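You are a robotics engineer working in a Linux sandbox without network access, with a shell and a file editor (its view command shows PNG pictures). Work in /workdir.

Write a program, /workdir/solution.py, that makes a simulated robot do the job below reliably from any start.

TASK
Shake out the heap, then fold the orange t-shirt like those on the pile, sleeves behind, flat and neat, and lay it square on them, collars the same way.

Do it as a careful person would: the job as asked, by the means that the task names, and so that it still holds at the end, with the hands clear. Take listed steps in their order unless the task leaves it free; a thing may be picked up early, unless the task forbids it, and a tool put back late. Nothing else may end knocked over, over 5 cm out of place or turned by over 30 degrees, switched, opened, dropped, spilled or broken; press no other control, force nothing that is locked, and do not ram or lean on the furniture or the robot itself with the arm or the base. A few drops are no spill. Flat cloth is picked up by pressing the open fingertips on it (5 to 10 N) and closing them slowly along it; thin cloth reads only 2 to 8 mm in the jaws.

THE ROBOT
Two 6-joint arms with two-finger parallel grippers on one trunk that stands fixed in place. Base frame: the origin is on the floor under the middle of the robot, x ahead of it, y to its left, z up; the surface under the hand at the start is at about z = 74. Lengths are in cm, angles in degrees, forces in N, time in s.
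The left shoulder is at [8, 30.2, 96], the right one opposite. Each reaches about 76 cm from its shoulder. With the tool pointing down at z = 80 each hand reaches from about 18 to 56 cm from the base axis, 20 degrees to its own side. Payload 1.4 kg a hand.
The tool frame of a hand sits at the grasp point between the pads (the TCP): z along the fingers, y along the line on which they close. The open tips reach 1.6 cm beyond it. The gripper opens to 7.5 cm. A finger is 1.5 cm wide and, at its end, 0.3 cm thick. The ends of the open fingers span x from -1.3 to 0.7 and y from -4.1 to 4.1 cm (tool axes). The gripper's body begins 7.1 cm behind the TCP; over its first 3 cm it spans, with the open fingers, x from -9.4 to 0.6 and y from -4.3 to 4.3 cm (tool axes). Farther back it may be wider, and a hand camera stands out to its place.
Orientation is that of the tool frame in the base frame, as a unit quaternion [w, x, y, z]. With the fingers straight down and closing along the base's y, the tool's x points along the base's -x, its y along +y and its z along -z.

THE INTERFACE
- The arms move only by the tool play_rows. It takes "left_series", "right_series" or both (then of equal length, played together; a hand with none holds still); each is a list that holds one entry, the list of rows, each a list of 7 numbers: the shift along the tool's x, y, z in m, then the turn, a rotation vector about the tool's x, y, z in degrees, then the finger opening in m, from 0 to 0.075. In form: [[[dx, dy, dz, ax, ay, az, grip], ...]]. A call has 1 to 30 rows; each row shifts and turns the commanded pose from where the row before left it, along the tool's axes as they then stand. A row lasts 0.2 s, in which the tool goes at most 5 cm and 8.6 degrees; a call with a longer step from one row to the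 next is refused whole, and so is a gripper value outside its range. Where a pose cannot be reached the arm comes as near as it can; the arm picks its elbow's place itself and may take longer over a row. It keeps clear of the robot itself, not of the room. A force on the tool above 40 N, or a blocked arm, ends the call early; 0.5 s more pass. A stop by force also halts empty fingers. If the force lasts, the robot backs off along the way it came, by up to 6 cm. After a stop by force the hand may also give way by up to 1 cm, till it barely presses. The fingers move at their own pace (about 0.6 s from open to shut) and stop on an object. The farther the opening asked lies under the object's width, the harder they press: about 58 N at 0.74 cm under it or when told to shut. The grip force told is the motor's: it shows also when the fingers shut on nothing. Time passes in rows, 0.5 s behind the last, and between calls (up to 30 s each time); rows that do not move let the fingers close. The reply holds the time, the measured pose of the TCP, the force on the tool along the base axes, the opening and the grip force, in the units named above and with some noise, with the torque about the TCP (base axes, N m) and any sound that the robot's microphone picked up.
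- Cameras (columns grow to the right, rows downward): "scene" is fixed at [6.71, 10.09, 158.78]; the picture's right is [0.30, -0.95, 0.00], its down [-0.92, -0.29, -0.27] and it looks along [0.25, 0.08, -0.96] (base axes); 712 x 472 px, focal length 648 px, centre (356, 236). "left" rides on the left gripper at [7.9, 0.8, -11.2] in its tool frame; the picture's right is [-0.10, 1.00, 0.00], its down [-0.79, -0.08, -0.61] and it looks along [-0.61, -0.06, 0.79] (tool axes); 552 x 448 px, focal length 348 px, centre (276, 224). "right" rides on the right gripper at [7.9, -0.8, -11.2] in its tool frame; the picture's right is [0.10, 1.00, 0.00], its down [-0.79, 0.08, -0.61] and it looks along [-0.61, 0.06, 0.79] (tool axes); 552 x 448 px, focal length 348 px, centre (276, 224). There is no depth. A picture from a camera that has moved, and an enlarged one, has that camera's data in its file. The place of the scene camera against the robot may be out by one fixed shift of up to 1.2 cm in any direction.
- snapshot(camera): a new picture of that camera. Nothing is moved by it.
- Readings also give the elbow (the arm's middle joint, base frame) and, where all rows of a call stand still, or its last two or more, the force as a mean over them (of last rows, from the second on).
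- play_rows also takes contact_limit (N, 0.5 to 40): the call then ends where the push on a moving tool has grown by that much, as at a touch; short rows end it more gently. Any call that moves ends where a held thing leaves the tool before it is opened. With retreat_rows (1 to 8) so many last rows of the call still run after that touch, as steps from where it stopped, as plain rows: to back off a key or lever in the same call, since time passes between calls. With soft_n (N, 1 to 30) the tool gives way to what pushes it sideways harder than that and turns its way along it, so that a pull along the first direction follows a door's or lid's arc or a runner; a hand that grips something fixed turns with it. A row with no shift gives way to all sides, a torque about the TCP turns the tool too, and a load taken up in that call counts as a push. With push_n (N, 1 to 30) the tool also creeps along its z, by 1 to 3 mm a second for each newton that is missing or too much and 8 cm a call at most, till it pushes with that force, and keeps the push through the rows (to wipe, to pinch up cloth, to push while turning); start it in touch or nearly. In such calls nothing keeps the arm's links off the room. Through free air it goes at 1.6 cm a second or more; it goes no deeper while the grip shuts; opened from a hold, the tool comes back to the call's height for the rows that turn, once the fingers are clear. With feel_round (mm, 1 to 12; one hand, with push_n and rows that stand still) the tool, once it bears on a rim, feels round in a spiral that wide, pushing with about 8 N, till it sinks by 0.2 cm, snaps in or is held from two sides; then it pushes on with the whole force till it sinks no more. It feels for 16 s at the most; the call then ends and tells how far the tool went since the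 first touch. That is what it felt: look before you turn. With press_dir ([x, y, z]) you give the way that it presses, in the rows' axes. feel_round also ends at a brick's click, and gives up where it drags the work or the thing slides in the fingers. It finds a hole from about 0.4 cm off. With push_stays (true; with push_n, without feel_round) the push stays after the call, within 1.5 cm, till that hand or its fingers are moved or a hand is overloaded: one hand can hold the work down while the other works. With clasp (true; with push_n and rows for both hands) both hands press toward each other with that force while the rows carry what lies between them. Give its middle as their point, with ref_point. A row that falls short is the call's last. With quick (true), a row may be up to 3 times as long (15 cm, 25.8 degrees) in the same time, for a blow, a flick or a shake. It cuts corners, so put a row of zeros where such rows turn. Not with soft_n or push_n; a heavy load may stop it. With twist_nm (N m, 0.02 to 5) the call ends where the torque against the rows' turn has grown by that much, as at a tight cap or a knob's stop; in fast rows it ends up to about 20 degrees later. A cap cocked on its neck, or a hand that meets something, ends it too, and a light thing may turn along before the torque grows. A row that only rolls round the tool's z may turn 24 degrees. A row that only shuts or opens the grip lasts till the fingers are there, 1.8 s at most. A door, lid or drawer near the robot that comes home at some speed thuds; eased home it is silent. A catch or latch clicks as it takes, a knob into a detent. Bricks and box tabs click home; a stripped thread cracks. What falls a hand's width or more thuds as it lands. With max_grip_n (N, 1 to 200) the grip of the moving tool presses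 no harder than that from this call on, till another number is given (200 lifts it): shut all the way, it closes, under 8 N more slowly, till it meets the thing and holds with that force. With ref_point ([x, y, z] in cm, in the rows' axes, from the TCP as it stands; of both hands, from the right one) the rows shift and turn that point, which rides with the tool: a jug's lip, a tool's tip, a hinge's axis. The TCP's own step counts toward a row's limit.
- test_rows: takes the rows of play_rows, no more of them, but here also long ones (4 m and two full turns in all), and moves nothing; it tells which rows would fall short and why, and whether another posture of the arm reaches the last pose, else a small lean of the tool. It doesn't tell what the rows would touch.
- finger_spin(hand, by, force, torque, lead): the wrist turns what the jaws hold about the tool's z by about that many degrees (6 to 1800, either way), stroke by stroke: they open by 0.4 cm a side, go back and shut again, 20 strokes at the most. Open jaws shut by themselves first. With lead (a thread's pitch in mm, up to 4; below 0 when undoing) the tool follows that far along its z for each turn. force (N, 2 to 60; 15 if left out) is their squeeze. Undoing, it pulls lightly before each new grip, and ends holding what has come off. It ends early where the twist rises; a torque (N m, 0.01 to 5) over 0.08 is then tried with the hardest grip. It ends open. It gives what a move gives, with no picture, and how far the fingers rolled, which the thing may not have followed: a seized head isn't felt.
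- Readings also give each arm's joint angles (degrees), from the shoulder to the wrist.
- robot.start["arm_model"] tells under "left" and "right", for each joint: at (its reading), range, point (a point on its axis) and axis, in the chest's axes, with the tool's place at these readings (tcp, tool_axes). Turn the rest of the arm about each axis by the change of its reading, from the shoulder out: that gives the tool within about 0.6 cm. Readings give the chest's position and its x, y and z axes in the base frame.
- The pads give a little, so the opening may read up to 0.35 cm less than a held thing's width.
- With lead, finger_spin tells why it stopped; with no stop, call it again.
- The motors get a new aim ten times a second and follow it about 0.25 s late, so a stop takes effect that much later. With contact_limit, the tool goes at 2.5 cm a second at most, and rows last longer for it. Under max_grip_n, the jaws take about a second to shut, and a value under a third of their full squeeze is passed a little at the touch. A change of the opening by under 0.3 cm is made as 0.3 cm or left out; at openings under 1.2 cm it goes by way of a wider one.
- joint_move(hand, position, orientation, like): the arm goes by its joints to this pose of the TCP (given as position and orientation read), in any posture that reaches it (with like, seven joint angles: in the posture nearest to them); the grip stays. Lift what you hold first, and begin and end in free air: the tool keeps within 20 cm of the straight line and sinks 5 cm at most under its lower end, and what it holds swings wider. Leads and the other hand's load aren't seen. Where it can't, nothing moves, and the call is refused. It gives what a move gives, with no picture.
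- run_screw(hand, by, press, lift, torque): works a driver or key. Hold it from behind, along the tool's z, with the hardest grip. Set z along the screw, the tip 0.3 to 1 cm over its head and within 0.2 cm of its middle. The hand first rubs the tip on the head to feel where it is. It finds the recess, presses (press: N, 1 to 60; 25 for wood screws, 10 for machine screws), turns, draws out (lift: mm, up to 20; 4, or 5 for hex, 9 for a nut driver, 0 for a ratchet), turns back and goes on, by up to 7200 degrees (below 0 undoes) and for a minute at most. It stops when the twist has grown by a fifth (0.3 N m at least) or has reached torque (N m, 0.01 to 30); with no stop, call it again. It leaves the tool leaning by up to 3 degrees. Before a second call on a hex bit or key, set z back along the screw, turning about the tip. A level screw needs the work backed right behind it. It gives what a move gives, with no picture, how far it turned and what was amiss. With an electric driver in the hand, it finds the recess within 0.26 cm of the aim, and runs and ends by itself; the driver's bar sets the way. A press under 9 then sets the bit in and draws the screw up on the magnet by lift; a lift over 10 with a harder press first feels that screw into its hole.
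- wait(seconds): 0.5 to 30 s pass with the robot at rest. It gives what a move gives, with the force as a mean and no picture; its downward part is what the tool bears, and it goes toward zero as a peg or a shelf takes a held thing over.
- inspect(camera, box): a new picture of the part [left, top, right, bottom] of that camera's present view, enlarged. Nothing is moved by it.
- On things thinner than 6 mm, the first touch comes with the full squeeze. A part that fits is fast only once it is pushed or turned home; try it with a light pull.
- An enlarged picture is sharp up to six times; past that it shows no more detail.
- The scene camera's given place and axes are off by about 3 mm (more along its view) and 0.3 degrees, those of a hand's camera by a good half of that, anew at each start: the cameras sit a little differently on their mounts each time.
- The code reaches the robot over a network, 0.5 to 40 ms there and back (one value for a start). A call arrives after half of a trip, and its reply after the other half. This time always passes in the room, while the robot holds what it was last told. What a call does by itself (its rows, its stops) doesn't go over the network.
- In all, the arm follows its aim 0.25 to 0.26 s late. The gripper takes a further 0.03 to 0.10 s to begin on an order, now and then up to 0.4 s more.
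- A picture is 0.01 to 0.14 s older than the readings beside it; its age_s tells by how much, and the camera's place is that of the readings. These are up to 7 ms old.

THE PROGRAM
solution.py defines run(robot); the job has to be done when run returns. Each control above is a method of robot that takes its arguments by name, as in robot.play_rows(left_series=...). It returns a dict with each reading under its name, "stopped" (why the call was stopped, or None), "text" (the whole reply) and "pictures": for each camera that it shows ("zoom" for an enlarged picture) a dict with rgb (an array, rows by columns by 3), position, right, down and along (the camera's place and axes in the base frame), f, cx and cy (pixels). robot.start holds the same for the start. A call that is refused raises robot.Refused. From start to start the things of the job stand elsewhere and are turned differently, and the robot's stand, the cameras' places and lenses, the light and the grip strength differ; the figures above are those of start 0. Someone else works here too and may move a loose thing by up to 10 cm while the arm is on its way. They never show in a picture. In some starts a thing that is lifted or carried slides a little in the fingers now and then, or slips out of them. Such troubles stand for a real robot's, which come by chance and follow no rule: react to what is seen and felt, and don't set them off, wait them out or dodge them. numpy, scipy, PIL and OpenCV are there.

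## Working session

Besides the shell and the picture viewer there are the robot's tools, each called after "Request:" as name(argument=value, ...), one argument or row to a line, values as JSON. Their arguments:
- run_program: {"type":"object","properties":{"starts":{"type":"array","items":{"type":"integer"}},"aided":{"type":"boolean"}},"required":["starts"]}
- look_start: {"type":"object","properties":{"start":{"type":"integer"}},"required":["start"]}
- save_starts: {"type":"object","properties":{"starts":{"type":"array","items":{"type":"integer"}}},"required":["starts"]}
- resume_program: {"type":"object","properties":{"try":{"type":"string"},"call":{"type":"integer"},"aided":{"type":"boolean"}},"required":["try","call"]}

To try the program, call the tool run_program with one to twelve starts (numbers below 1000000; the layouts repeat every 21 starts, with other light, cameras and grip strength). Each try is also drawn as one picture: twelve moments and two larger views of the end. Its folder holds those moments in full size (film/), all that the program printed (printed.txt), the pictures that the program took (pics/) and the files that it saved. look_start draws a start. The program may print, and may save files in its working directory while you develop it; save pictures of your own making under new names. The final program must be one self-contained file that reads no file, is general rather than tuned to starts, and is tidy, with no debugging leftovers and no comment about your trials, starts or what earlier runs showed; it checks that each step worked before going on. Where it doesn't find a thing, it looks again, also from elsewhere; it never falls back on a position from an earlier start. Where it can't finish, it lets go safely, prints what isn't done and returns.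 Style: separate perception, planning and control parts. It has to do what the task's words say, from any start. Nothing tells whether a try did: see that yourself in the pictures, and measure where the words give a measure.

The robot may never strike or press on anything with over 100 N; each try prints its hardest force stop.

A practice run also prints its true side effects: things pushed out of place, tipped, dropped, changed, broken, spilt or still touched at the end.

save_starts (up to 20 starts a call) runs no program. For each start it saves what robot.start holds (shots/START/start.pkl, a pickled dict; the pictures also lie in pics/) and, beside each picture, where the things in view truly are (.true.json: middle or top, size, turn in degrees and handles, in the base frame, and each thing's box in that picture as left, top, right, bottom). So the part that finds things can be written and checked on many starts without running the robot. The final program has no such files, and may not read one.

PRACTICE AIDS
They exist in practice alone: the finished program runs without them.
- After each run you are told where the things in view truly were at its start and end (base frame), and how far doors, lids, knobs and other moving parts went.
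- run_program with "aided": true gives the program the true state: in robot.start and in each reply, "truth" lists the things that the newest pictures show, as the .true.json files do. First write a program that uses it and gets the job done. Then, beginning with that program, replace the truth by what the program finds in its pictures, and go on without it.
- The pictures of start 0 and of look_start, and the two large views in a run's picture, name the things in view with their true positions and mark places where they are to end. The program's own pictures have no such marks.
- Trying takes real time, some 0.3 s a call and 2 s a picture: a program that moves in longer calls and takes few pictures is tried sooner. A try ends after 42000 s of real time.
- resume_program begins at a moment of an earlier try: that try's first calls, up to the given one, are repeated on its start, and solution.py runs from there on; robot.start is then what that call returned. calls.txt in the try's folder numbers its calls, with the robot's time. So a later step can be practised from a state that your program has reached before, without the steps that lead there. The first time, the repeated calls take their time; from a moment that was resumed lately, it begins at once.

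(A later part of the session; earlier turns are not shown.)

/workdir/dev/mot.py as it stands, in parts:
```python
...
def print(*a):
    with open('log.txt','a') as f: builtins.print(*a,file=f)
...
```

```bash
cd /workdir; python3 dev/brief.py 054 101 102 103 104 105 106 | cut -c1-900
```

```text
== 101 R shake L shake R S63 l26 l16 hem- L S63 l14 l2 hem- L S54 l2 HEM0.7 L R S51 shake R S70 l11 hem- L S65 l12 hem- L S68 l10 hem- l9 hem- R S44 FLING@239 
    @247 spread (20.5,14.2,-0.5) None None; L shake R S65 l6 hem- L S69 l12 hem- L S65 l12 hem- l10 hem- R S44 FLING@348 
    @357 spread (22.1,15.5,0.5) None None; L shake R S63 l9 hem- L S66 l16 l3 hem- L S59 l21 l4 hem- l19 l2 hem- R S40 FLING@480 
    @488 spread (22.6,14.7,0.3) None None; L shake R S62 l14 l-2 hem- L S57 l18 l-0 hem- L S58 l24 l4 hem- l20 l2 hem- R S41 FLING@618 
    @627 spread (21.8,16.5,3.1) None None; L shake R S64 l4 hem- R S68 l4 hem- L S67 l4 HEM0.29 L R S45 FLING@722 
    @728 spread (22.6,16.8,0.4) 47.41 [47.3 0.5]; L R 
    @750 half (36.5,35.9,-37.7) 35.1 -24.69 24.15 -35.66 14.71 1.44; 
    @753 push [-11.2 -15.5 0. 1. 19. ] (47.9,-22.1,-27.8) 0.0; 
    @775 half (36.5,35.9,-37.6) 35.08 -24.7 24.11 -35.62 14.71 1.44; L R 
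    @803 LOCAL laid own [[9.2, 4.6], [8.8, -10.6], [2.7, -2.1], [-2.2, -4.0], [14.0, -1.2]] box [[12.4, -14.4], [11.1, 13.4], [-20.0, 13.0], [-18.7, -14.4]] 0.3 85.8; 
    @803 laid [-0.8 -1.2 1.2]; 
    @808 LOCAL free own [[9.0, 4.7], [8.9, -10.7], [2.7, -2.1], [-2.3, -4.2], [13.9, -0.9]] box [[12.7, -15.7], [10.8, 13.6], [-20.4, 12.7], [-19.1, -16.5]] 0.32 83.7; 
    @810 packet [-1.4 -1.1] [3.6 0. ]; 
    @810 TROUBLE job the shirt does not lie square on the pile; 
    @816 push [-7.5 15.5 0. -1. 17. ] (43.3,-36.0,-8.0) 0.5; 
    @838 LOCAL end own [[9.2, 4.6], [8.8, -10.9], [2.7, -2.1], [-2.2, -4.1], [13.9, -1.1]] box [[12.5, -15.9], [11.1, 13.5], [-20.1, 13.2], [-19.4, -16.2]] 0.31 83.7;
== 102 R shake L shake R S69 l24 l17 hem- L S66 l18 l6 hem- L S55 l-3 hem- R S73 l4 hem- L S60 l4 HEM0.63 L R S41 FLING@183 
    @189 spread (21.3,15.8,1.5) 44.94 [46.8 0.1]; L R 
    @211 half (35.3,36.8,-38.9) 35.43 -23.88 23.64 -32.43 15.53 0.99; 
    @211 TROUBLE job the fold across is not neat; R shake L shake R S66 l12 hem- R S57 l-1 hem- L S77 l-0 hem- L S57 l4 hem- l3 hem- R S58 l2 HEM0.62 L R S44 FLING@381 
    @387 spread (22.5,14.7,-0.2) 46.9 [47.5 1.5]; L R 
    @409 half (35.1,37.0,-39.1) 34.75 -25.6 22.69 -35.56 15.53 1.88; 
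    @411 push [ -7.5 -15.5 0. 1. 23. ] (39.8,-16.4,-9.7) 3.97; 
    @434 half (35.1,37.0,-39.0) 34.72 -25.6 22.68 -35.97 15.53 1.88; L R 
    @463 LOCAL laid own [[13.2, 6.3], [6.1, -9.8], [3.8, -5.1], [-0.5, -4.3], [14.0, -2.1]] box [[13.2, -13.4], [13.8, 12.1], [-17.6, 12.4], [-16.4, -16.2]] 0.29 83.9; 
    @463 laid [0. 0. 0.]; 
    @468 LOCAL free own [[12.7, 6.8], [5.8, -9.5], [3.6, -4.8], [-0.9, -4.1], [13.6, -1.7]] box [[12.3, -14.4], [13.1, 12.6], [-18.3, 12.3], [-18.2, -16.0]] 0.3 83.5; 
    @470 packet [-0.6 -1.2] [3.2 1.1]; 
    @470 TROUBLE job the shirt does not lie square on the pile; L 
    @495 push [-11.2 15.5 0. -1. 25. ] (40.5,-36.5,17.6) 0.75; L shake R shake L S69 l13 l4 hem- R S56 l2 hem- R S66 l15 l4 hem- L S48 FLING@645 
    @653 spread (22.6,13.7,2.4) 46.96 None; L shake R S65 l10 hem- L S71 l12 hem- L S59 l17 l0 hem- l15 l-0 hem- R S45 FLING@771 
    @777 spread (22.4,15.3,-2.2) None [45.6 -6.9]; L shake R S67 l19 l9 hem- L S55 l6 hem- R S71 l4 hem- L S66 l2 hem- L S60 l6 hem- l5 hem- R S57 shake L S73 l0 hem- L 
    @968 TROUBLE job the hem was not found; 
    @977 LOCAL end own [[40.9, 72.7], [23.7, 50.8], [18.7, 48.7], [25.0, 68.1], [19.6, 63.7]] box [[12.8, 41.8], [22.0, 37.1], [41.4, 74.9], [24.6, 78.8]] 0.23 85.6;
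== 103 R shake L shake R R 
    @55 TROUBLE hem the fingers caught no cloth; shake R S74 l4 hem- L S68 l10 hem- R S80 l2 hem- L S57 l1 hem- L S62 l2 hem- l-1 hem- R S57 shake L S77 l0 hem- L S57 l3 HEM0.52 L R S45 FLING@265 
    @277 spread (21.5,15.9,1.1) 46.42 [46.9 -1.2]; L R 
    @305 half (35.9,36.4,-37.9) 37.03 -23.23 25.44 -40.4 15.75 -0.4; 
    @312 push [-15. -15.5 0. 1. 25. ] (44.7,-16.2,-11.7) 2.33; 
    @341 half (35.9,36.4,-37.9) 36.68 -23.23 25.01 -40.44 15.75 -0.4; L R 
    @369 LOCAL laid own [[5.1, 0.3], [5.8, -11.0], [5.0, -2.8], [-1.2, 0.2], [14.8, -0.5]] box [[12.3, -14.2], [12.5, 12.1], [-21.1, 14.2], [-20.1, -10.4]] 0.3 84.1; 
    @369 laid [-1.8 -0.7 -1.2]; 
    @384 LOCAL laid own [[8.0, -1.4], [7.5, -10.5], [6.4, -2.2], [1.3, -1.7], [16.8, -0.3]] box [[14.4, -14.0], [14.6, 12.4], [-18.1, 12.6], [-18.2, -10.9]] 0.29 84.0; 
    @384 laid [-0.1 -0.9 -1.2]; [clearance let_go<lay_on_pile<fold 1.9] 
    @389 LOCAL free own [[8.3, -1.6], [8.2, -10.8], [6.8, -2.6], [1.7, -2.2], [17.0, -0.3]] box [[15.4, -14.6], [14.5, 12.3], [-18.2, 11.6], [-16.7, -12.2]] 0.3 83.9; 
    @392 packet [-0.1 -0.8] [0. 1.7]; 
    @399 push [-15. 15.5 0. -1. 27. ] (46.3,-31.7,28.4) 0.71; 
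    @424 LOCAL end own [[8.0, -1.2], [7.7, -10.3], [6.4, -2.0], [1.3, -1.6], [16.7, 0.1]] box [[-17.2, -11.3], [14.8, -14.3], [14.4, 12.6], [-18.3, 12.4]] 0.3 83.9;
== 104 R shake L shake R S71 l2 hem- L S67 l2 HEM0.39 L R S44 FLING@104 
    @119 spread (23.3,16.1,2.4) 45.97 None; L shake R S64 l8 hem- L S71 l12 hem- L S66 l13 l2 hem- l12 hem- R S43 FLING@229 
    @241 spread (23.5,15.9,-0.8) None [45.8 -6.3]; L shake R S65 l14 l3 hem- L S52 l17 l-3 hem- L S66 l22 l9 hem- l21 l8 hem- R S44 FLING@373 
    @385 spread (23.1,16.1,-4.5) None [48.8 -9.1]; L shake R S66 l13 l4 hem- L S51 l17 l-2 hem- L S67 l24 l12 hem- l23 l10 hem- R S42 FLING@517 
    @532 spread (24.7,15.9,-2.5) None None; L shake R S65 l5 hem- L S67 l9 hem- R S65 l1 hem- L S67 l-1 HEM0.45 L R S45 FLING@652 
    @666 spread (22.3,15.8,-1.3) 46.43 None; L shake R S65 l6 hem- L S74 l8 hem- L S67 l10 hem- l10 hem- R S47 FLING@772 
    @784 spread (23.5,15.7,-4.9) None [43.6 -3.1]; L 
    @795 TROUBLE job the shirt would not lie flat; 
    @805 LOCAL end own [[-17.5, 73.3], [-18.9, 80.5], [-12.4, 47.0], [-4.7, 76.0], [0.3, 73.9]] box [[-15.1, 47.1], [1.4, 56.0], [-12.4, 85.7], [-20.1, 82.0]] 0.2 89.1;
== 105 R shake L shake R S66 l21 l8 hem- L S50 l-1 hem- R S76 l2 hem- R S57 l10 hem- L S51 l9 HEM0.44 L R S43 FLING@176 
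    @185 spread (22.1,16.9,-0.7) 45.91 None; L shake R S67 l6 hem- L S71 l12 hem- L S66 l20 l7 hem- l18 l4 hem- R S45 FLING@303 
    @308 spread (22.4,14.3,0.9) None [45.1 -4.6]; L shake R S67 l18 l9 hem- L S48 FLING@369 
    @376 spread (23.7,20.2,33.8) None None; L shake R S63 l14 l2 hem- L S51 l0 hem- L S65 l11 hem- R S58 l5 HEM0.72 L R S37 shake R S73 l2 hem- L S68 l1 HEM0.24 L R S42 FLING@568 
    @576 spread (22.0,16.5,1.9) 46.44 None; L shake R S66 l6 hem- L S74 l12 hem- L S66 l13 l3 hem- l13 l3 hem- R S40 FLING@693 
    @699 spread (24.1,15.6,-2.9) None [43.2 -5.5]; L shake R S67 l20 l8 hem- L S50 l22 l6 hem- L S59 l24 l4 hem- l22 l6 hem- R S50 l5 hem- R S61 l14 l4 hem- L S61 shake R S68 l6 hem- R S76 l3 hem- R S56 l8 hem- L 
    @956 TROUBLE job the hem was not found; 
    @966 LOCAL end own [[-32.7, 76.8], [-11.5, 54.2], [-19.9, 50.9], [-24.6, 72.9], [-28.4, 53.8]] box [[-21.8, 38.5], [-5.5, 58.7], [-25.4, 77.6], [-35.1, 75.9]] 0.19 85.9;
== 106 R shake L shake R S74 l0 hem- R S68 l-1 HEM0.36 L R S43 FLING@100 
    @111 spread (21.0,15.8,-1.1) 46.92 None; L shake R S65 l16 l2 hem- L S66 l18 l4 hem- L S67 l15 l3 hem- l13 hem- R S43 FLING@236 
    @245 spread (22.0,14.5,-0.3) None [44. -2.7]; L shake R S68 l15 l5 hem- L S51 l14 l0 HEM0.43 L R S49 shake R S72 l4 hem- L S67 l10 hem- L S70 l10 hem- l10 hem- R S44 FLING@429 
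    @437 spread (21.1,15.9,-2.1) None [46.3 -9.4]; L shake R S68 l18 l8 hem- L S52 l17 l0 hem- L S65 l21 l5 hem- l20 l4 hem- R S53 l2 hem- L S70 l0 HEM0.2 L R S45 FLING@613 
    @623 spread (21.8,16.3,1.0) 46.42 None; L shake R S68 l4 hem- L S73 l11 hem- L S66 l12 hem- l12 hem- 
    @706 TROUBLE hem the cloth lies out of reach; shake R S66 l5 hem- L S72 l12 hem- L S64 l12 hem- l12 hem- 
    @785 TROUBLE hem the cloth lies out of reach; shake R S67 l11 hem- L S55 l8 hem- L S66 l21 l9 hem- l20 l7 hem- R S48 FLING@901 
    @911 spread (20.3,12.2,-24.9) None None; L 
    @914 TROUBLE spread the cloth lies out of reach; R shake L shake R 
    @956 TROUBLE job the hem was not found; 
    @966 LOCAL end own [[0.5, 42.6], [10.9, 45.1], [14.2, 56.2], [12.2, 75.6], [17.1, 73.8]] box [[13.5, 41.3], [20.5, 69.6], [6.0, 76.6], [-3.8, 46.3]] 0.19 87.0;
```

```bash
cd /workdir; python3 dev/brief.py 054 107 108 109 110 111 112 | cut -c1-900
```

```text
== 107 R shake L L shake R S67 l8 hem- R S63 l2 HEM0.39 L R S41 FLING@107 
    @115 spread (21.0,16.6,-0.1) 45.9 None; L shake R S64 l7 hem- L S72 l8 hem- L S65 l10 hem- l10 hem- R S43 FLING@217 
    @223 spread (20.8,14.8,4.2) None [46.4 -4. ]; L shake R S71 l14 l8 hem- L S56 l18 l4 hem- L S62 l16 l1 hem- l16 l2 hem- R S49 l4 hem- R S58 l14 l3 hem- L S60 shake R S68 l11 hem- L S68 l10 hem- L S67 l13 l0 hem- l11 hem- R S43 FLING@502 
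    @510 spread (20.7,15.1,2.8) None None; L shake R S63 l8 hem- L S70 l14 l4 hem- L S58 l12 hem- l12 hem- R S44 FLING@619 
    @627 spread (22.6,15.6,1.3) None None; L shake R S60 l16 l0 hem- R S68 l4 hem- L S65 l-1 hem- L S67 l4 hem- l-0 hem- R S58 l-1 hem- L S67 shake R S68 l0 HEM0.44 L R S43 FLING@830 
    @836 spread (22.1,14.3,3.7) 46.79 [46.4 -0.7]; L R 
    @859 half (35.6,36.6,-40.1) 36.65 -24.21 23.29 -38.61 16.24 0.23; 
    @861 push [-15. -15.5 0. 1. 19. ] (53.2,-24.5,-33.0) 1.31; 
    @885 half (35.6,36.6,-40.1) 36.61 -24.17 23.29 -38.56 16.24 0.23; L R 
    @919 LOCAL laid own [[6.3, 2.2], [0.2, -13.7], [6.1, -8.4], [-1.9, 4.8], [14.4, 0.3]] box [[11.4, -14.7], [11.8, 12.3], [-21.5, 13.5], [-17.4, -13.3]] 0.3 84.6; 
    @919 laid [-1.1 -1.3 -1.2]; 
    @924 LOCAL free own [[7.4, 2.7], [1.6, -14.0], [7.2, -8.0], [-1.0, 5.1], [15.6, 0.9]] box [[12.9, -14.5], [12.6, 12.9], [-20.6, 13.8], [-16.5, -12.8]] 0.31 83.9; 
    @926 packet [-1.5 -0.9] [3.5 2.4]; 
    @926 TROUBLE job the shirt does not lie square on the pile; 
    @933 push [-15. 15.5 0. -1. 17. ] (47.3,-35.2,-9.0) 3.03; 
    @951 push [-15. 15.5 0. -1. 9. ] (48.8,-36.2,-6.5) 0.21; 
    @971 LOCAL end own [[6.4, 2.3], [0.4, -14.5], [6.1, -8.5], [-1.8, 4.9], [14.6, 0.3]] box [[-16.5, -14.1], [13.6, -12.8], [11.9, 12.3], [-21.5, 13.5]] 0.31 83.9;
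== 108 R shake L shake R S68 l4 hem- R S60 l3 hem- R S62 l6 hem- L S55 l0 hem- R S67 l2 HEM0.67 L R S41 FLING@172 
    @180 spread (20.8,18.2,-1.9) 45.45 None; L shake R S65 l5 hem- L S73 l12 hem- L S65 l14 l2 hem- l16 l2 hem- R S42 FLING@298 
    @304 spread (21.3,15.4,-1.1) None [46.8 -3.7]; L shake R S68 l10 hem- L S63 l8 hem- L S70 l16 l4 hem- l12 hem- R S46 FLING@415 
    @421 spread (21.8,15.0,-0.2) None [45.7 -9.4]; L shake R S68 l17 l8 hem- L S50 l16 l-2 hem- L S68 l21 l9 hem- l21 l6 hem- R S55 l0 hem- L S73 l-0 HEM0.23 L R S44 FLING@599 
    @607 spread (20.3,16.5,-5.2) 46.41 None; L shake R S61 l21 l4 hem- L S60 l6 hem- L S66 l14 l4 hem- l15 l2 hem- R S50 l-2 hem- R S74 l8 hem- L S58 shake R S68 l15 l5 hem- R S57 l-2 hem- L S79 l-0 hem- R S66 l2 HEM0.44 L R S46 FLING@895 
    @903 spread (20.2,15.9,2.1) 46.93 None; L shake R R S63 l10 hem- L 
    @951 TROUBLE job the hem was not found; 
    @960 LOCAL end own [[19.0, 69.5], [15.3, 67.8], [3.6, 40.6], [0.8, 57.6], [5.8, 44.5]] box [[10.6, 40.2], [17.9, 74.8], [9.5, 74.0], [-3.3, 41.8]] 0.19 86.3;
== 109 R shake L shake R S66 l20 l12 hem- L S41 FLING@91 
    @106 spread (22.0,12.6,4.2) None None; L shake R S67 l12 hem- L S65 l0 HEM0.42 L R S44 FLING@184 
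    @196 spread (21.8,15.4,1.6) 46.42 [46.9 0.2]; L R 
    @226 half (35.8,36.5,-37.7) 36.42 -23.6 24.81 -38.74 15.12 -1.44; 
    @237 push [-15. -15.5 0. 1. 17. ] (52.2,-27.3,-39.3) 0.26; 
    @270 half (35.8,36.5,-38.1) 36.76 -23.78 24.58 -39.09 15.18 -1.29; L R 
    @301 LOCAL laid own [[9.3, 0.7], [7.4, -11.3], [1.4, -2.7], [3.4, 6.7], [14.6, -2.1]] box [[12.7, -15.3], [12.9, 12.2], [-19.4, 12.0], [-16.0, -18.0]] 0.3 84.8; 
    @301 laid [-1.4 -1.1 -1.2]; 
    @306 LOCAL free own [[9.5, 1.4], [7.5, -10.7], [1.7, -1.9], [3.7, 7.4], [15.0, -1.2]] box [[12.1, -16.6], [13.1, 13.0], [-19.3, 12.7], [-18.5, -15.8]] 0.31 83.1; 
    @309 packet [-1.5 -0.9] [0. 0.5]; 
    @327 push [-15. 15.5 0. -1. 15. ] (47.4,-36.4,-15.8) 0.19; 
    @368 LOCAL end own [[9.3, 0.7], [7.2, -11.3], [1.5, -2.5], [3.5, 6.7], [14.9, -1.8]] box [[11.9, -17.2], [12.9, 12.4], [-19.5, 12.1], [-18.8, -16.4]] 0.31 83.1;
== 110 R shake L shake R S65 l16 l1 hem- R S52 l-3 hem- L S78 l-0 hem- L S57 l4 HEM0.74 HEM0.74 L R S48 FLING@165 
    @179 spread (24.5,16.6,-1.1) None None; L shake R S66 l20 l6 hem- L S67 l12 hem- L S66 l20 l7 hem- l16 l3 hem- R S43 FLING@323 
    @331 spread (21.3,15.8,-0.1) 46.4 [46. 2.6]; L R R 
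    @363 half (34.5,37.5,-39.6) 35.47 -25.55 22.37 -38.07 15.77 2.75; 
    @368 push [-11.2 -15.5 0. 1. 19. ] (45.8,-16.3,-11.1) 0.35; 
    @392 half (34.5,37.4,-40.0) 35.45 -25.81 19.17 -38.46 15.67 3.01; 
    @392 TROUBLE job the cloth lies out of reach; 
    @399 push [-11.2 15.5 0. -1. 19. ] (45.9,-31.4,10.2) 0.51; R shake L shake R S65 l0 HEM0.62 L R 
    @479 TROUBLE hem stopped in row 9 (right hand): the force on the tool passed its limit at 51 N (the readings are from after the stop); the commanded pose is now the measured one; 
    @483 anchored left [ 0. -0. -0.7] 1.07; 
    @483 anchored right [-0.2 -0.3 -0.1] 0.89; R shake L shake R S67 l16 l5 hem- R S56 l-2 hem- L S76 l0 hem- L S51 l-1 hem- l-3 hem- R S64 l-0 HEM0.36 L R S42 FLING@670 
    @679 spread (22.2,15.8,-2.0) None [46.7 2.8]; L shake R S67 l7 hem- L S59 l7 HEM0.61 L R S40 FLING@753 
    @765 spread (22.0,16.1,-3.7) None [46.6 2.9]; L shake R S68 l12 hem- L S52 l10 hem- L S63 l21 l3 hem- l18 l2 hem- R S52 l-4 hem- R S79 l2 hem- L S63 shake R 
    @955 TROUBLE job the hem was not found; 
    @964 LOCAL end own [[3.8, 43.3], [1.0, 42.2], [2.8, 41.2], [-0.2, 67.9], [8.2, 65.2]] box [[-0.4, 36.7], [16.0, 66.2], [0.6, 71.8], [-7.1, 40.0]] 0.2 89.4;
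== 111 R shake L shake R S77 l5 hem- L S62 l4 hem- R S76 l2 hem- L S68 l2 HEM0.4 L R S45 FLING@151 
    @161 spread (22.3,13.8,3.3) 47.23 None; L shake R S68 l8 hem- L S67 l13 hem- L S68 l14 l4 hem- l14 l3 hem- R S43 FLING@281 
    @290 spread (23.0,15.0,-0.5) None [45.7 -1.2]; L shake R S66 l20 l7 hem- L S51 l15 l-2 hem- L S67 l15 l3 hem- l13 hem- R S57 l-0 hem- R S68 l8 hem- L S58 shake R S70 l12 hem- R S59 l4 HEM0.31 L R S44 FLING@526 
    @535 spread (22.5,16.4,-7.5) 45.89 [45.9 -1.1]; L R 
    @561 half (36.5,35.9,-39.7) 35.36 -24.55 23.47 -38.17 14.59 0.73; 
    @566 push [-15. -15.5 0. 1. 15. ] (54.9,-25.6,-31.0) 5.42; 
    @590 half (36.5,35.9,-39.8) 35.31 -24.59 23.48 -38.32 14.59 0.73; L R 
    @624 LOCAL laid own [[14.4, 7.3], [6.2, -16.6], [6.6, -5.5], [4.4, 4.5], [16.2, -2.3]] box [[14.3, -13.7], [15.5, 13.3], [-16.1, 15.1], [-17.1, -11.5]] 0.3 84.8; 
    @624 laid [ 0.9 -1. -1.2]; 
    @629 LOCAL free own [[13.9, 7.0], [6.2, -16.1], [6.4, -5.9], [4.0, 4.0], [16.0, -2.3]] box [[15.0, -14.3], [14.8, 13.2], [-16.8, 14.1], [-17.2, -13.4]] 0.31 83.1; 
    @631 packet [ 0.8 -0.7] [3.3 1.4]; 
    @631 TROUBLE job the shirt does not lie square on the pile; 
    @638 push [-15. 15.5 0. -1. 15. ] (50.0,-33.7,-11.2) 2.73; 
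    @656 push [-19. 11.5 1. 0. 3.5] (52.0,-33.4,-15.3) 1.84; 
    @664 TROUBLE push stopped in row 3 (right hand): the force on the tool passed its limit at 46 N (the readings are from after the stop); the commanded pose is now the measured one; 
    @667 anchored right [-0.2 0. 0. ] 0.54; 
    @670 push [-19. 11.5 1. 0. 3.5] (52.0,-33.4,-15.4) 1.86; 
    @678 TROUBLE push stopped in row 3 (right hand): the force on the tool passed its limit at 46 N (the readings are from after the stop); the commanded pose is now the measured one; 
    @681 anchored right [-0.3 0. -0.1] 0.71; 
    @688 LOCAL end own [[14.3, 7.2], [6.0, -15.7], [6.5, -5.4], [4.4, 4.6], [16.2, -2.2]] box [[14.9, -14.1], [15.5, 13.4], [-16.1, 15.2], [-17.2, -12.3]] 0.31 83.1;
== 112 R shake L shake R S67 l7 hem- L S60 l2 HEM0.38 L R S43 FLING@102 
    @117 spread (21.3,17.0,-2.3) 46.71 None; L shake R S66 l6 hem- L S73 l11 hem- L S65 l14 l1 hem- l14 l2 hem- R S42 FLING@235 
    @246 spread (21.9,16.3,-1.2) None [43.8 -1.8]; L shake R S66 l7 hem- L S62 l11 hem- L S66 l19 l6 hem- l14 l3 hem- R S43 FLING@363 
    @375 spread (21.3,15.5,0.5) None [ 45.7 -10. ]; L shake R S69 l8 hem- L S59 l14 l-1 hem- L S68 l18 l7 hem- l18 l6 hem- R S43 FLING@500 
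    @512 spread (20.5,18.1,-4.3) None [ 46.9 -10.1]; L shake R S68 l14 l5 hem- L S51 l17 l-2 hem- L S66 l28 l8 hem- l22 l8 hem- R S44 FLING@644 
    @655 spread (21.6,17.8,0.6) None [ 44.1 -10.5]; L shake R S65 l20 l5 hem- L S53 l28 l6 hem- L S58 l28 l14 hem- l28 l13 hem- R S36 shake L S67 l16 l8 hem- L S47 FLING@837 
    @851 spread (21.5,16.2,7.0) None None; L 
    @860 TROUBLE job the shirt would not lie flat; 
    @871 LOCAL end own [[2.4, 71.0], [3.9, 73.1], [12.9, 69.4], [14.2, 58.3], [23.0, 55.0]] box [[23.3, 55.0], [25.5, 67.7], [-0.4, 85.7], [-0.5, 64.5]] 0.18 87.7;
```

```bash
cd /workdir; cat dev/sheet.py; cat dev/off.py; ls runs/054_start104 | head; ls runs/054_start104/pics | head -5; ls tmp/*.py | head -80
```

```text
"python3 dev/sheet.py WHO RUN... : top views of the scene pictures taken in WHO"
from off import *
def ortho(v,z=74.6,x=(12,95),y=(-30,62),s=3.3):
    P=at_height(np.stack(np.meshgrid(np.arange(x[1],x[0],-1/s),np.arange(y[1],y[0],-1/s),indexing='ij'),-1),z)
    im=np.ascontiguousarray(v.sample(v.rgb,P).clip(0,255).astype('u1'))
    return im,(lambda p:(int(round((y[1]-p[1])*s)),int(round((x[1]-p[0])*s))))
def shirt_truth(r): return next((t for t in r['truth'] or [] if t['name']=='orange t-shirt'),None)
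def groups(run,who):
    R=run_views(run); out=[]
    for k,r in enumerate(R):
        if r['camera']=='scene' and not r['zoom'] and any(w in r['who'] for w in who.split(',')):
            out.append([r]+([R[k+1]] if k+1<len(R) and R[k+1]['zoom'] else []))
    return out
def pile_of(r): return Place(*r['state']['job']['pile'][1:])
if __name__=='__main__':
    ims=[]
    for run in sys.argv[2:]:
        for g in groups(run,sys.argv[1]):
            V=[r['load']() for r in g]; im,px=ortho(V[0]); t=shirt_truth(g[0])
            try:
                o=Outline(V,pile_of(g[0]))
                for p in o.rim[::3]: cv2.circle(im,px(p),0,(0,255,255),-1)
            except Trouble: pass
            if t:
                for k,c in enumerate(t['own_corners']+[t['neck']]):
                    q=V[0].through(vec(*c)[None],74.6)[0]; cv2.circle(im,px(q),3,[(0,0,255),(0,160,255),(0,160,0),(0,255,0),(255,255,255)][k],-1)
            cv2.putText(im,run.split('start')[1]+' #%d'%g[0]['call'],(4,14),0,.5,(255,255,255),1); ims.append(im)
    show(ims,min(6,len(ims)))
def loc(r,P,z,u=(-8,42),w=(-32,32),s=9):
    v=r['load'](); raw=load(r['file'])['rgb']
    G=np.stack(np.meshgrid(np.arange(u[1],u[0],-1/s),np.arange(w[1],w[0],-1/s),indexing='ij'),-1)
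    im=np.ascontiguousarray(v.sample(np.float32(raw),at_height(P.origin+G@P.axes,z)).clip(0,255).astype('u1'))
    return im,(lambda a,b:(int(round((w[1]-b)*s)),int(round((u[1]-a)*s))))
def on_pile(r,P=None,s=9,z=79.8):
    P=P or pile_of(r); im,px=loc(r,P,z,(-25,25),(-22,22),s)
    cv2.rectangle(im,px(18.6,14.3),px(-18.6,-14.3),(0,255,255),1); return im
import sys,json,glob,pickle,os,time; sys.path.insert(0,'/workdir/dev')
from sol import *
np.set_printoptions(suppress=True,precision=1,linewidth=200)
CAM={LEFT:(vec(7.9,.8,-11.2),np.array([[-.1,.995,0],[-.79,-.08,-.61],[-.61,-.06,.79]])),RIGHT:(vec(7.9,-.8,-11.2),np.array([[.1,.995,0],[-.79,.08,-.61],[-.61,.06,.79]]))}
def load(f):
    j=json.load(open(f[:-4]+'.json')); j['rgb']=cv2.imread(f)[...,::-1].copy(); return j
def view(f,gap=0.0,side=None,wood=None):
    p=load(f); side=side or next((a for a in SIDES if f.endswith(a+'.png')),None)
    if side is None: return View(p,None,wood)
    A=np.array([p['right'],p['down'],p['along']]); U,_,V=np.linalg.svd(A.T@CAM[side][1]); F=U@V
    return View(p,(vec(*p['position'])-F@CAM[side][0],F,gap),wood)
def paint(v):
    c=v.cloth[...,None]*vec(255,80,0)+v.wood[...,None]*vec(60,160,60)+v.grey[...,None]*vec(110,110,130)
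    return np.clip(c,0,255).astype('u1')
def show(ims,cols,w=None,out='/workdir/tmp/m.png'):
    h=max(i.shape[0] for i in ims); W=max(i.shape[1] for i in ims); T=[]
    for i in ims:
        i=np.clip(i,0,255).astype('u1'); c=np.zeros((h,W,3),'u1'); c[:i.shape[0],:i.shape[1]]=i if i.ndim==3 else i[...,None]; T.append(c if w is None else cv2.resize(c,(w,int(h*w/W)),interpolation=cv2.INTER_AREA))
    while len(T)%cols: T.append(T[0]*0)
    cv2.imwrite(out,np.vstack([np.hstack(T[k:k+cols]) for k in range(0,len(T),cols)])[...,::-1])
def truth(s):
    "things by name for a layout"
    out={}
    for k in (s,s%21,s%21+21):
        for f in sorted(glob.glob(f'/workdir/shots/{k}/pics/*.true.json')):
            for t in json.load(open(f))['things']:
                n=t['name']+(' low' if t['name'].startswith('folded') and t['centre'][2]<77 else ''); out.setdefault(n,t)
    return out
def true_pile(s):
    T=truth(s); t=T.get('folded orange t-shirt') or T.get('shirt board')
    return None if t is None else Place(vec(*t['centre'][:2]),t['yaw']+90)
def true_pile(s):
    T=truth(s); t=T.get('folded orange t-shirt') or T.get('shirt board')
    for f in [] if t else glob.glob('/workdir/runs/030_start*/data.pkl'):
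        if int(f.split('start')[1].split('/')[0])%21==s%21:
            for e in pickle.load(open(f,'rb')):
                if e[0]=='truth':
                    for x in e[2] or []:
                        if x['name'].startswith('folded') and x['centre'][2]>77: t=t or x
    return None if t is None else Place(vec(*t['centre'][:2]),t['yaw']+90)
def run_views(run):
    "the Views of a dev run, with their records"
    out=[]
    R=pickle.load(open(f'/workdir/runs/{run}/views.pkl','rb')); F=sorted(glob.glob(f'/workdir/runs/{run}/pics/*.png'))
    for r,f in zip(R,F[len(F)-len(R):]):
        assert f.endswith(('zoom' if r['zoom'] else r['camera'])+'.png'),f
        r['load']=(lambda f=f,r=r,wood='run': View(load(f),r['hand'],r['wood'] if isinstance(wood,str) else wood)); r['file']=f; out.append(r)
    return out
calls.txt
ck.pkl
film
film.png
log.txt
pics
printed.txt
solution.py
views.pkl
000_left.json
000_left.png
000_right.json
000_right.png
000_scene.json
tmp/b.py
tmp/bench.py
tmp/bench2.py
tmp/chroma.py
tmp/cl.py
tmp/cls.py
tmp/cov.py
tmp/edge.py
tmp/fake.py
tmp/fake2.py
tmp/fake3.py
tmp/fake4.py
tmp/feat.py
tmp/feat2.py
tmp/fit1.py
tmp/fit2.py
tmp/fit3.py
tmp/fitclear.py
tmp/fl.py
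tmp/hemviews.py
tmp/idx.py
tmp/jpose.py
tmp/jx.py
tmp/k.py
tmp/kin0.py
tmp/kopt.py
tmp/layerr.py
tmp/laymap.py
tmp/laymap2.py
tmp/laymap3.py
tmp/lv.py
tmp/ov.py
tmp/ov2.py
tmp/pd.py
tmp/pileshape.py
tmp/pk.py
tmp/pk2.py
tmp/pl.py
tmp/plot.py
tmp/pushsim.py
tmp/pz.py
tmp/rect.py
tmp/reg.py
tmp/reg2.py
tmp/regress.py
tmp/sidepinch.py
tmp/stiff.py
tmp/t1.py
tmp/t10.py
tmp/t11.py
tmp/t12.py
tmp/t2.py
tmp/t3.py
tmp/t4.py
tmp/t5.py
tmp/t6.py
tmp/t7.py
tmp/t8.py
tmp/t9.py
tmp/tab.py
tmp/tt.py
tmp/v1.py
tmp/v2.py
tmp/v3.py
tmp/variants.py
tmp/view.py
tmp/wc.py
tmp/who.py
tmp/wl.py
```

```bash
cd /workdir/dev; rm -f ../tmp/m.png; python3 sheet.py spread 054_start101 054_start104 054_start105 054_start106 054_start112 054_start108; python3 -c "
import cv2; print(cv2.imread('/workdir/tmp/m.png').shape)"
```

```text
(1644, 1824, 3)
```

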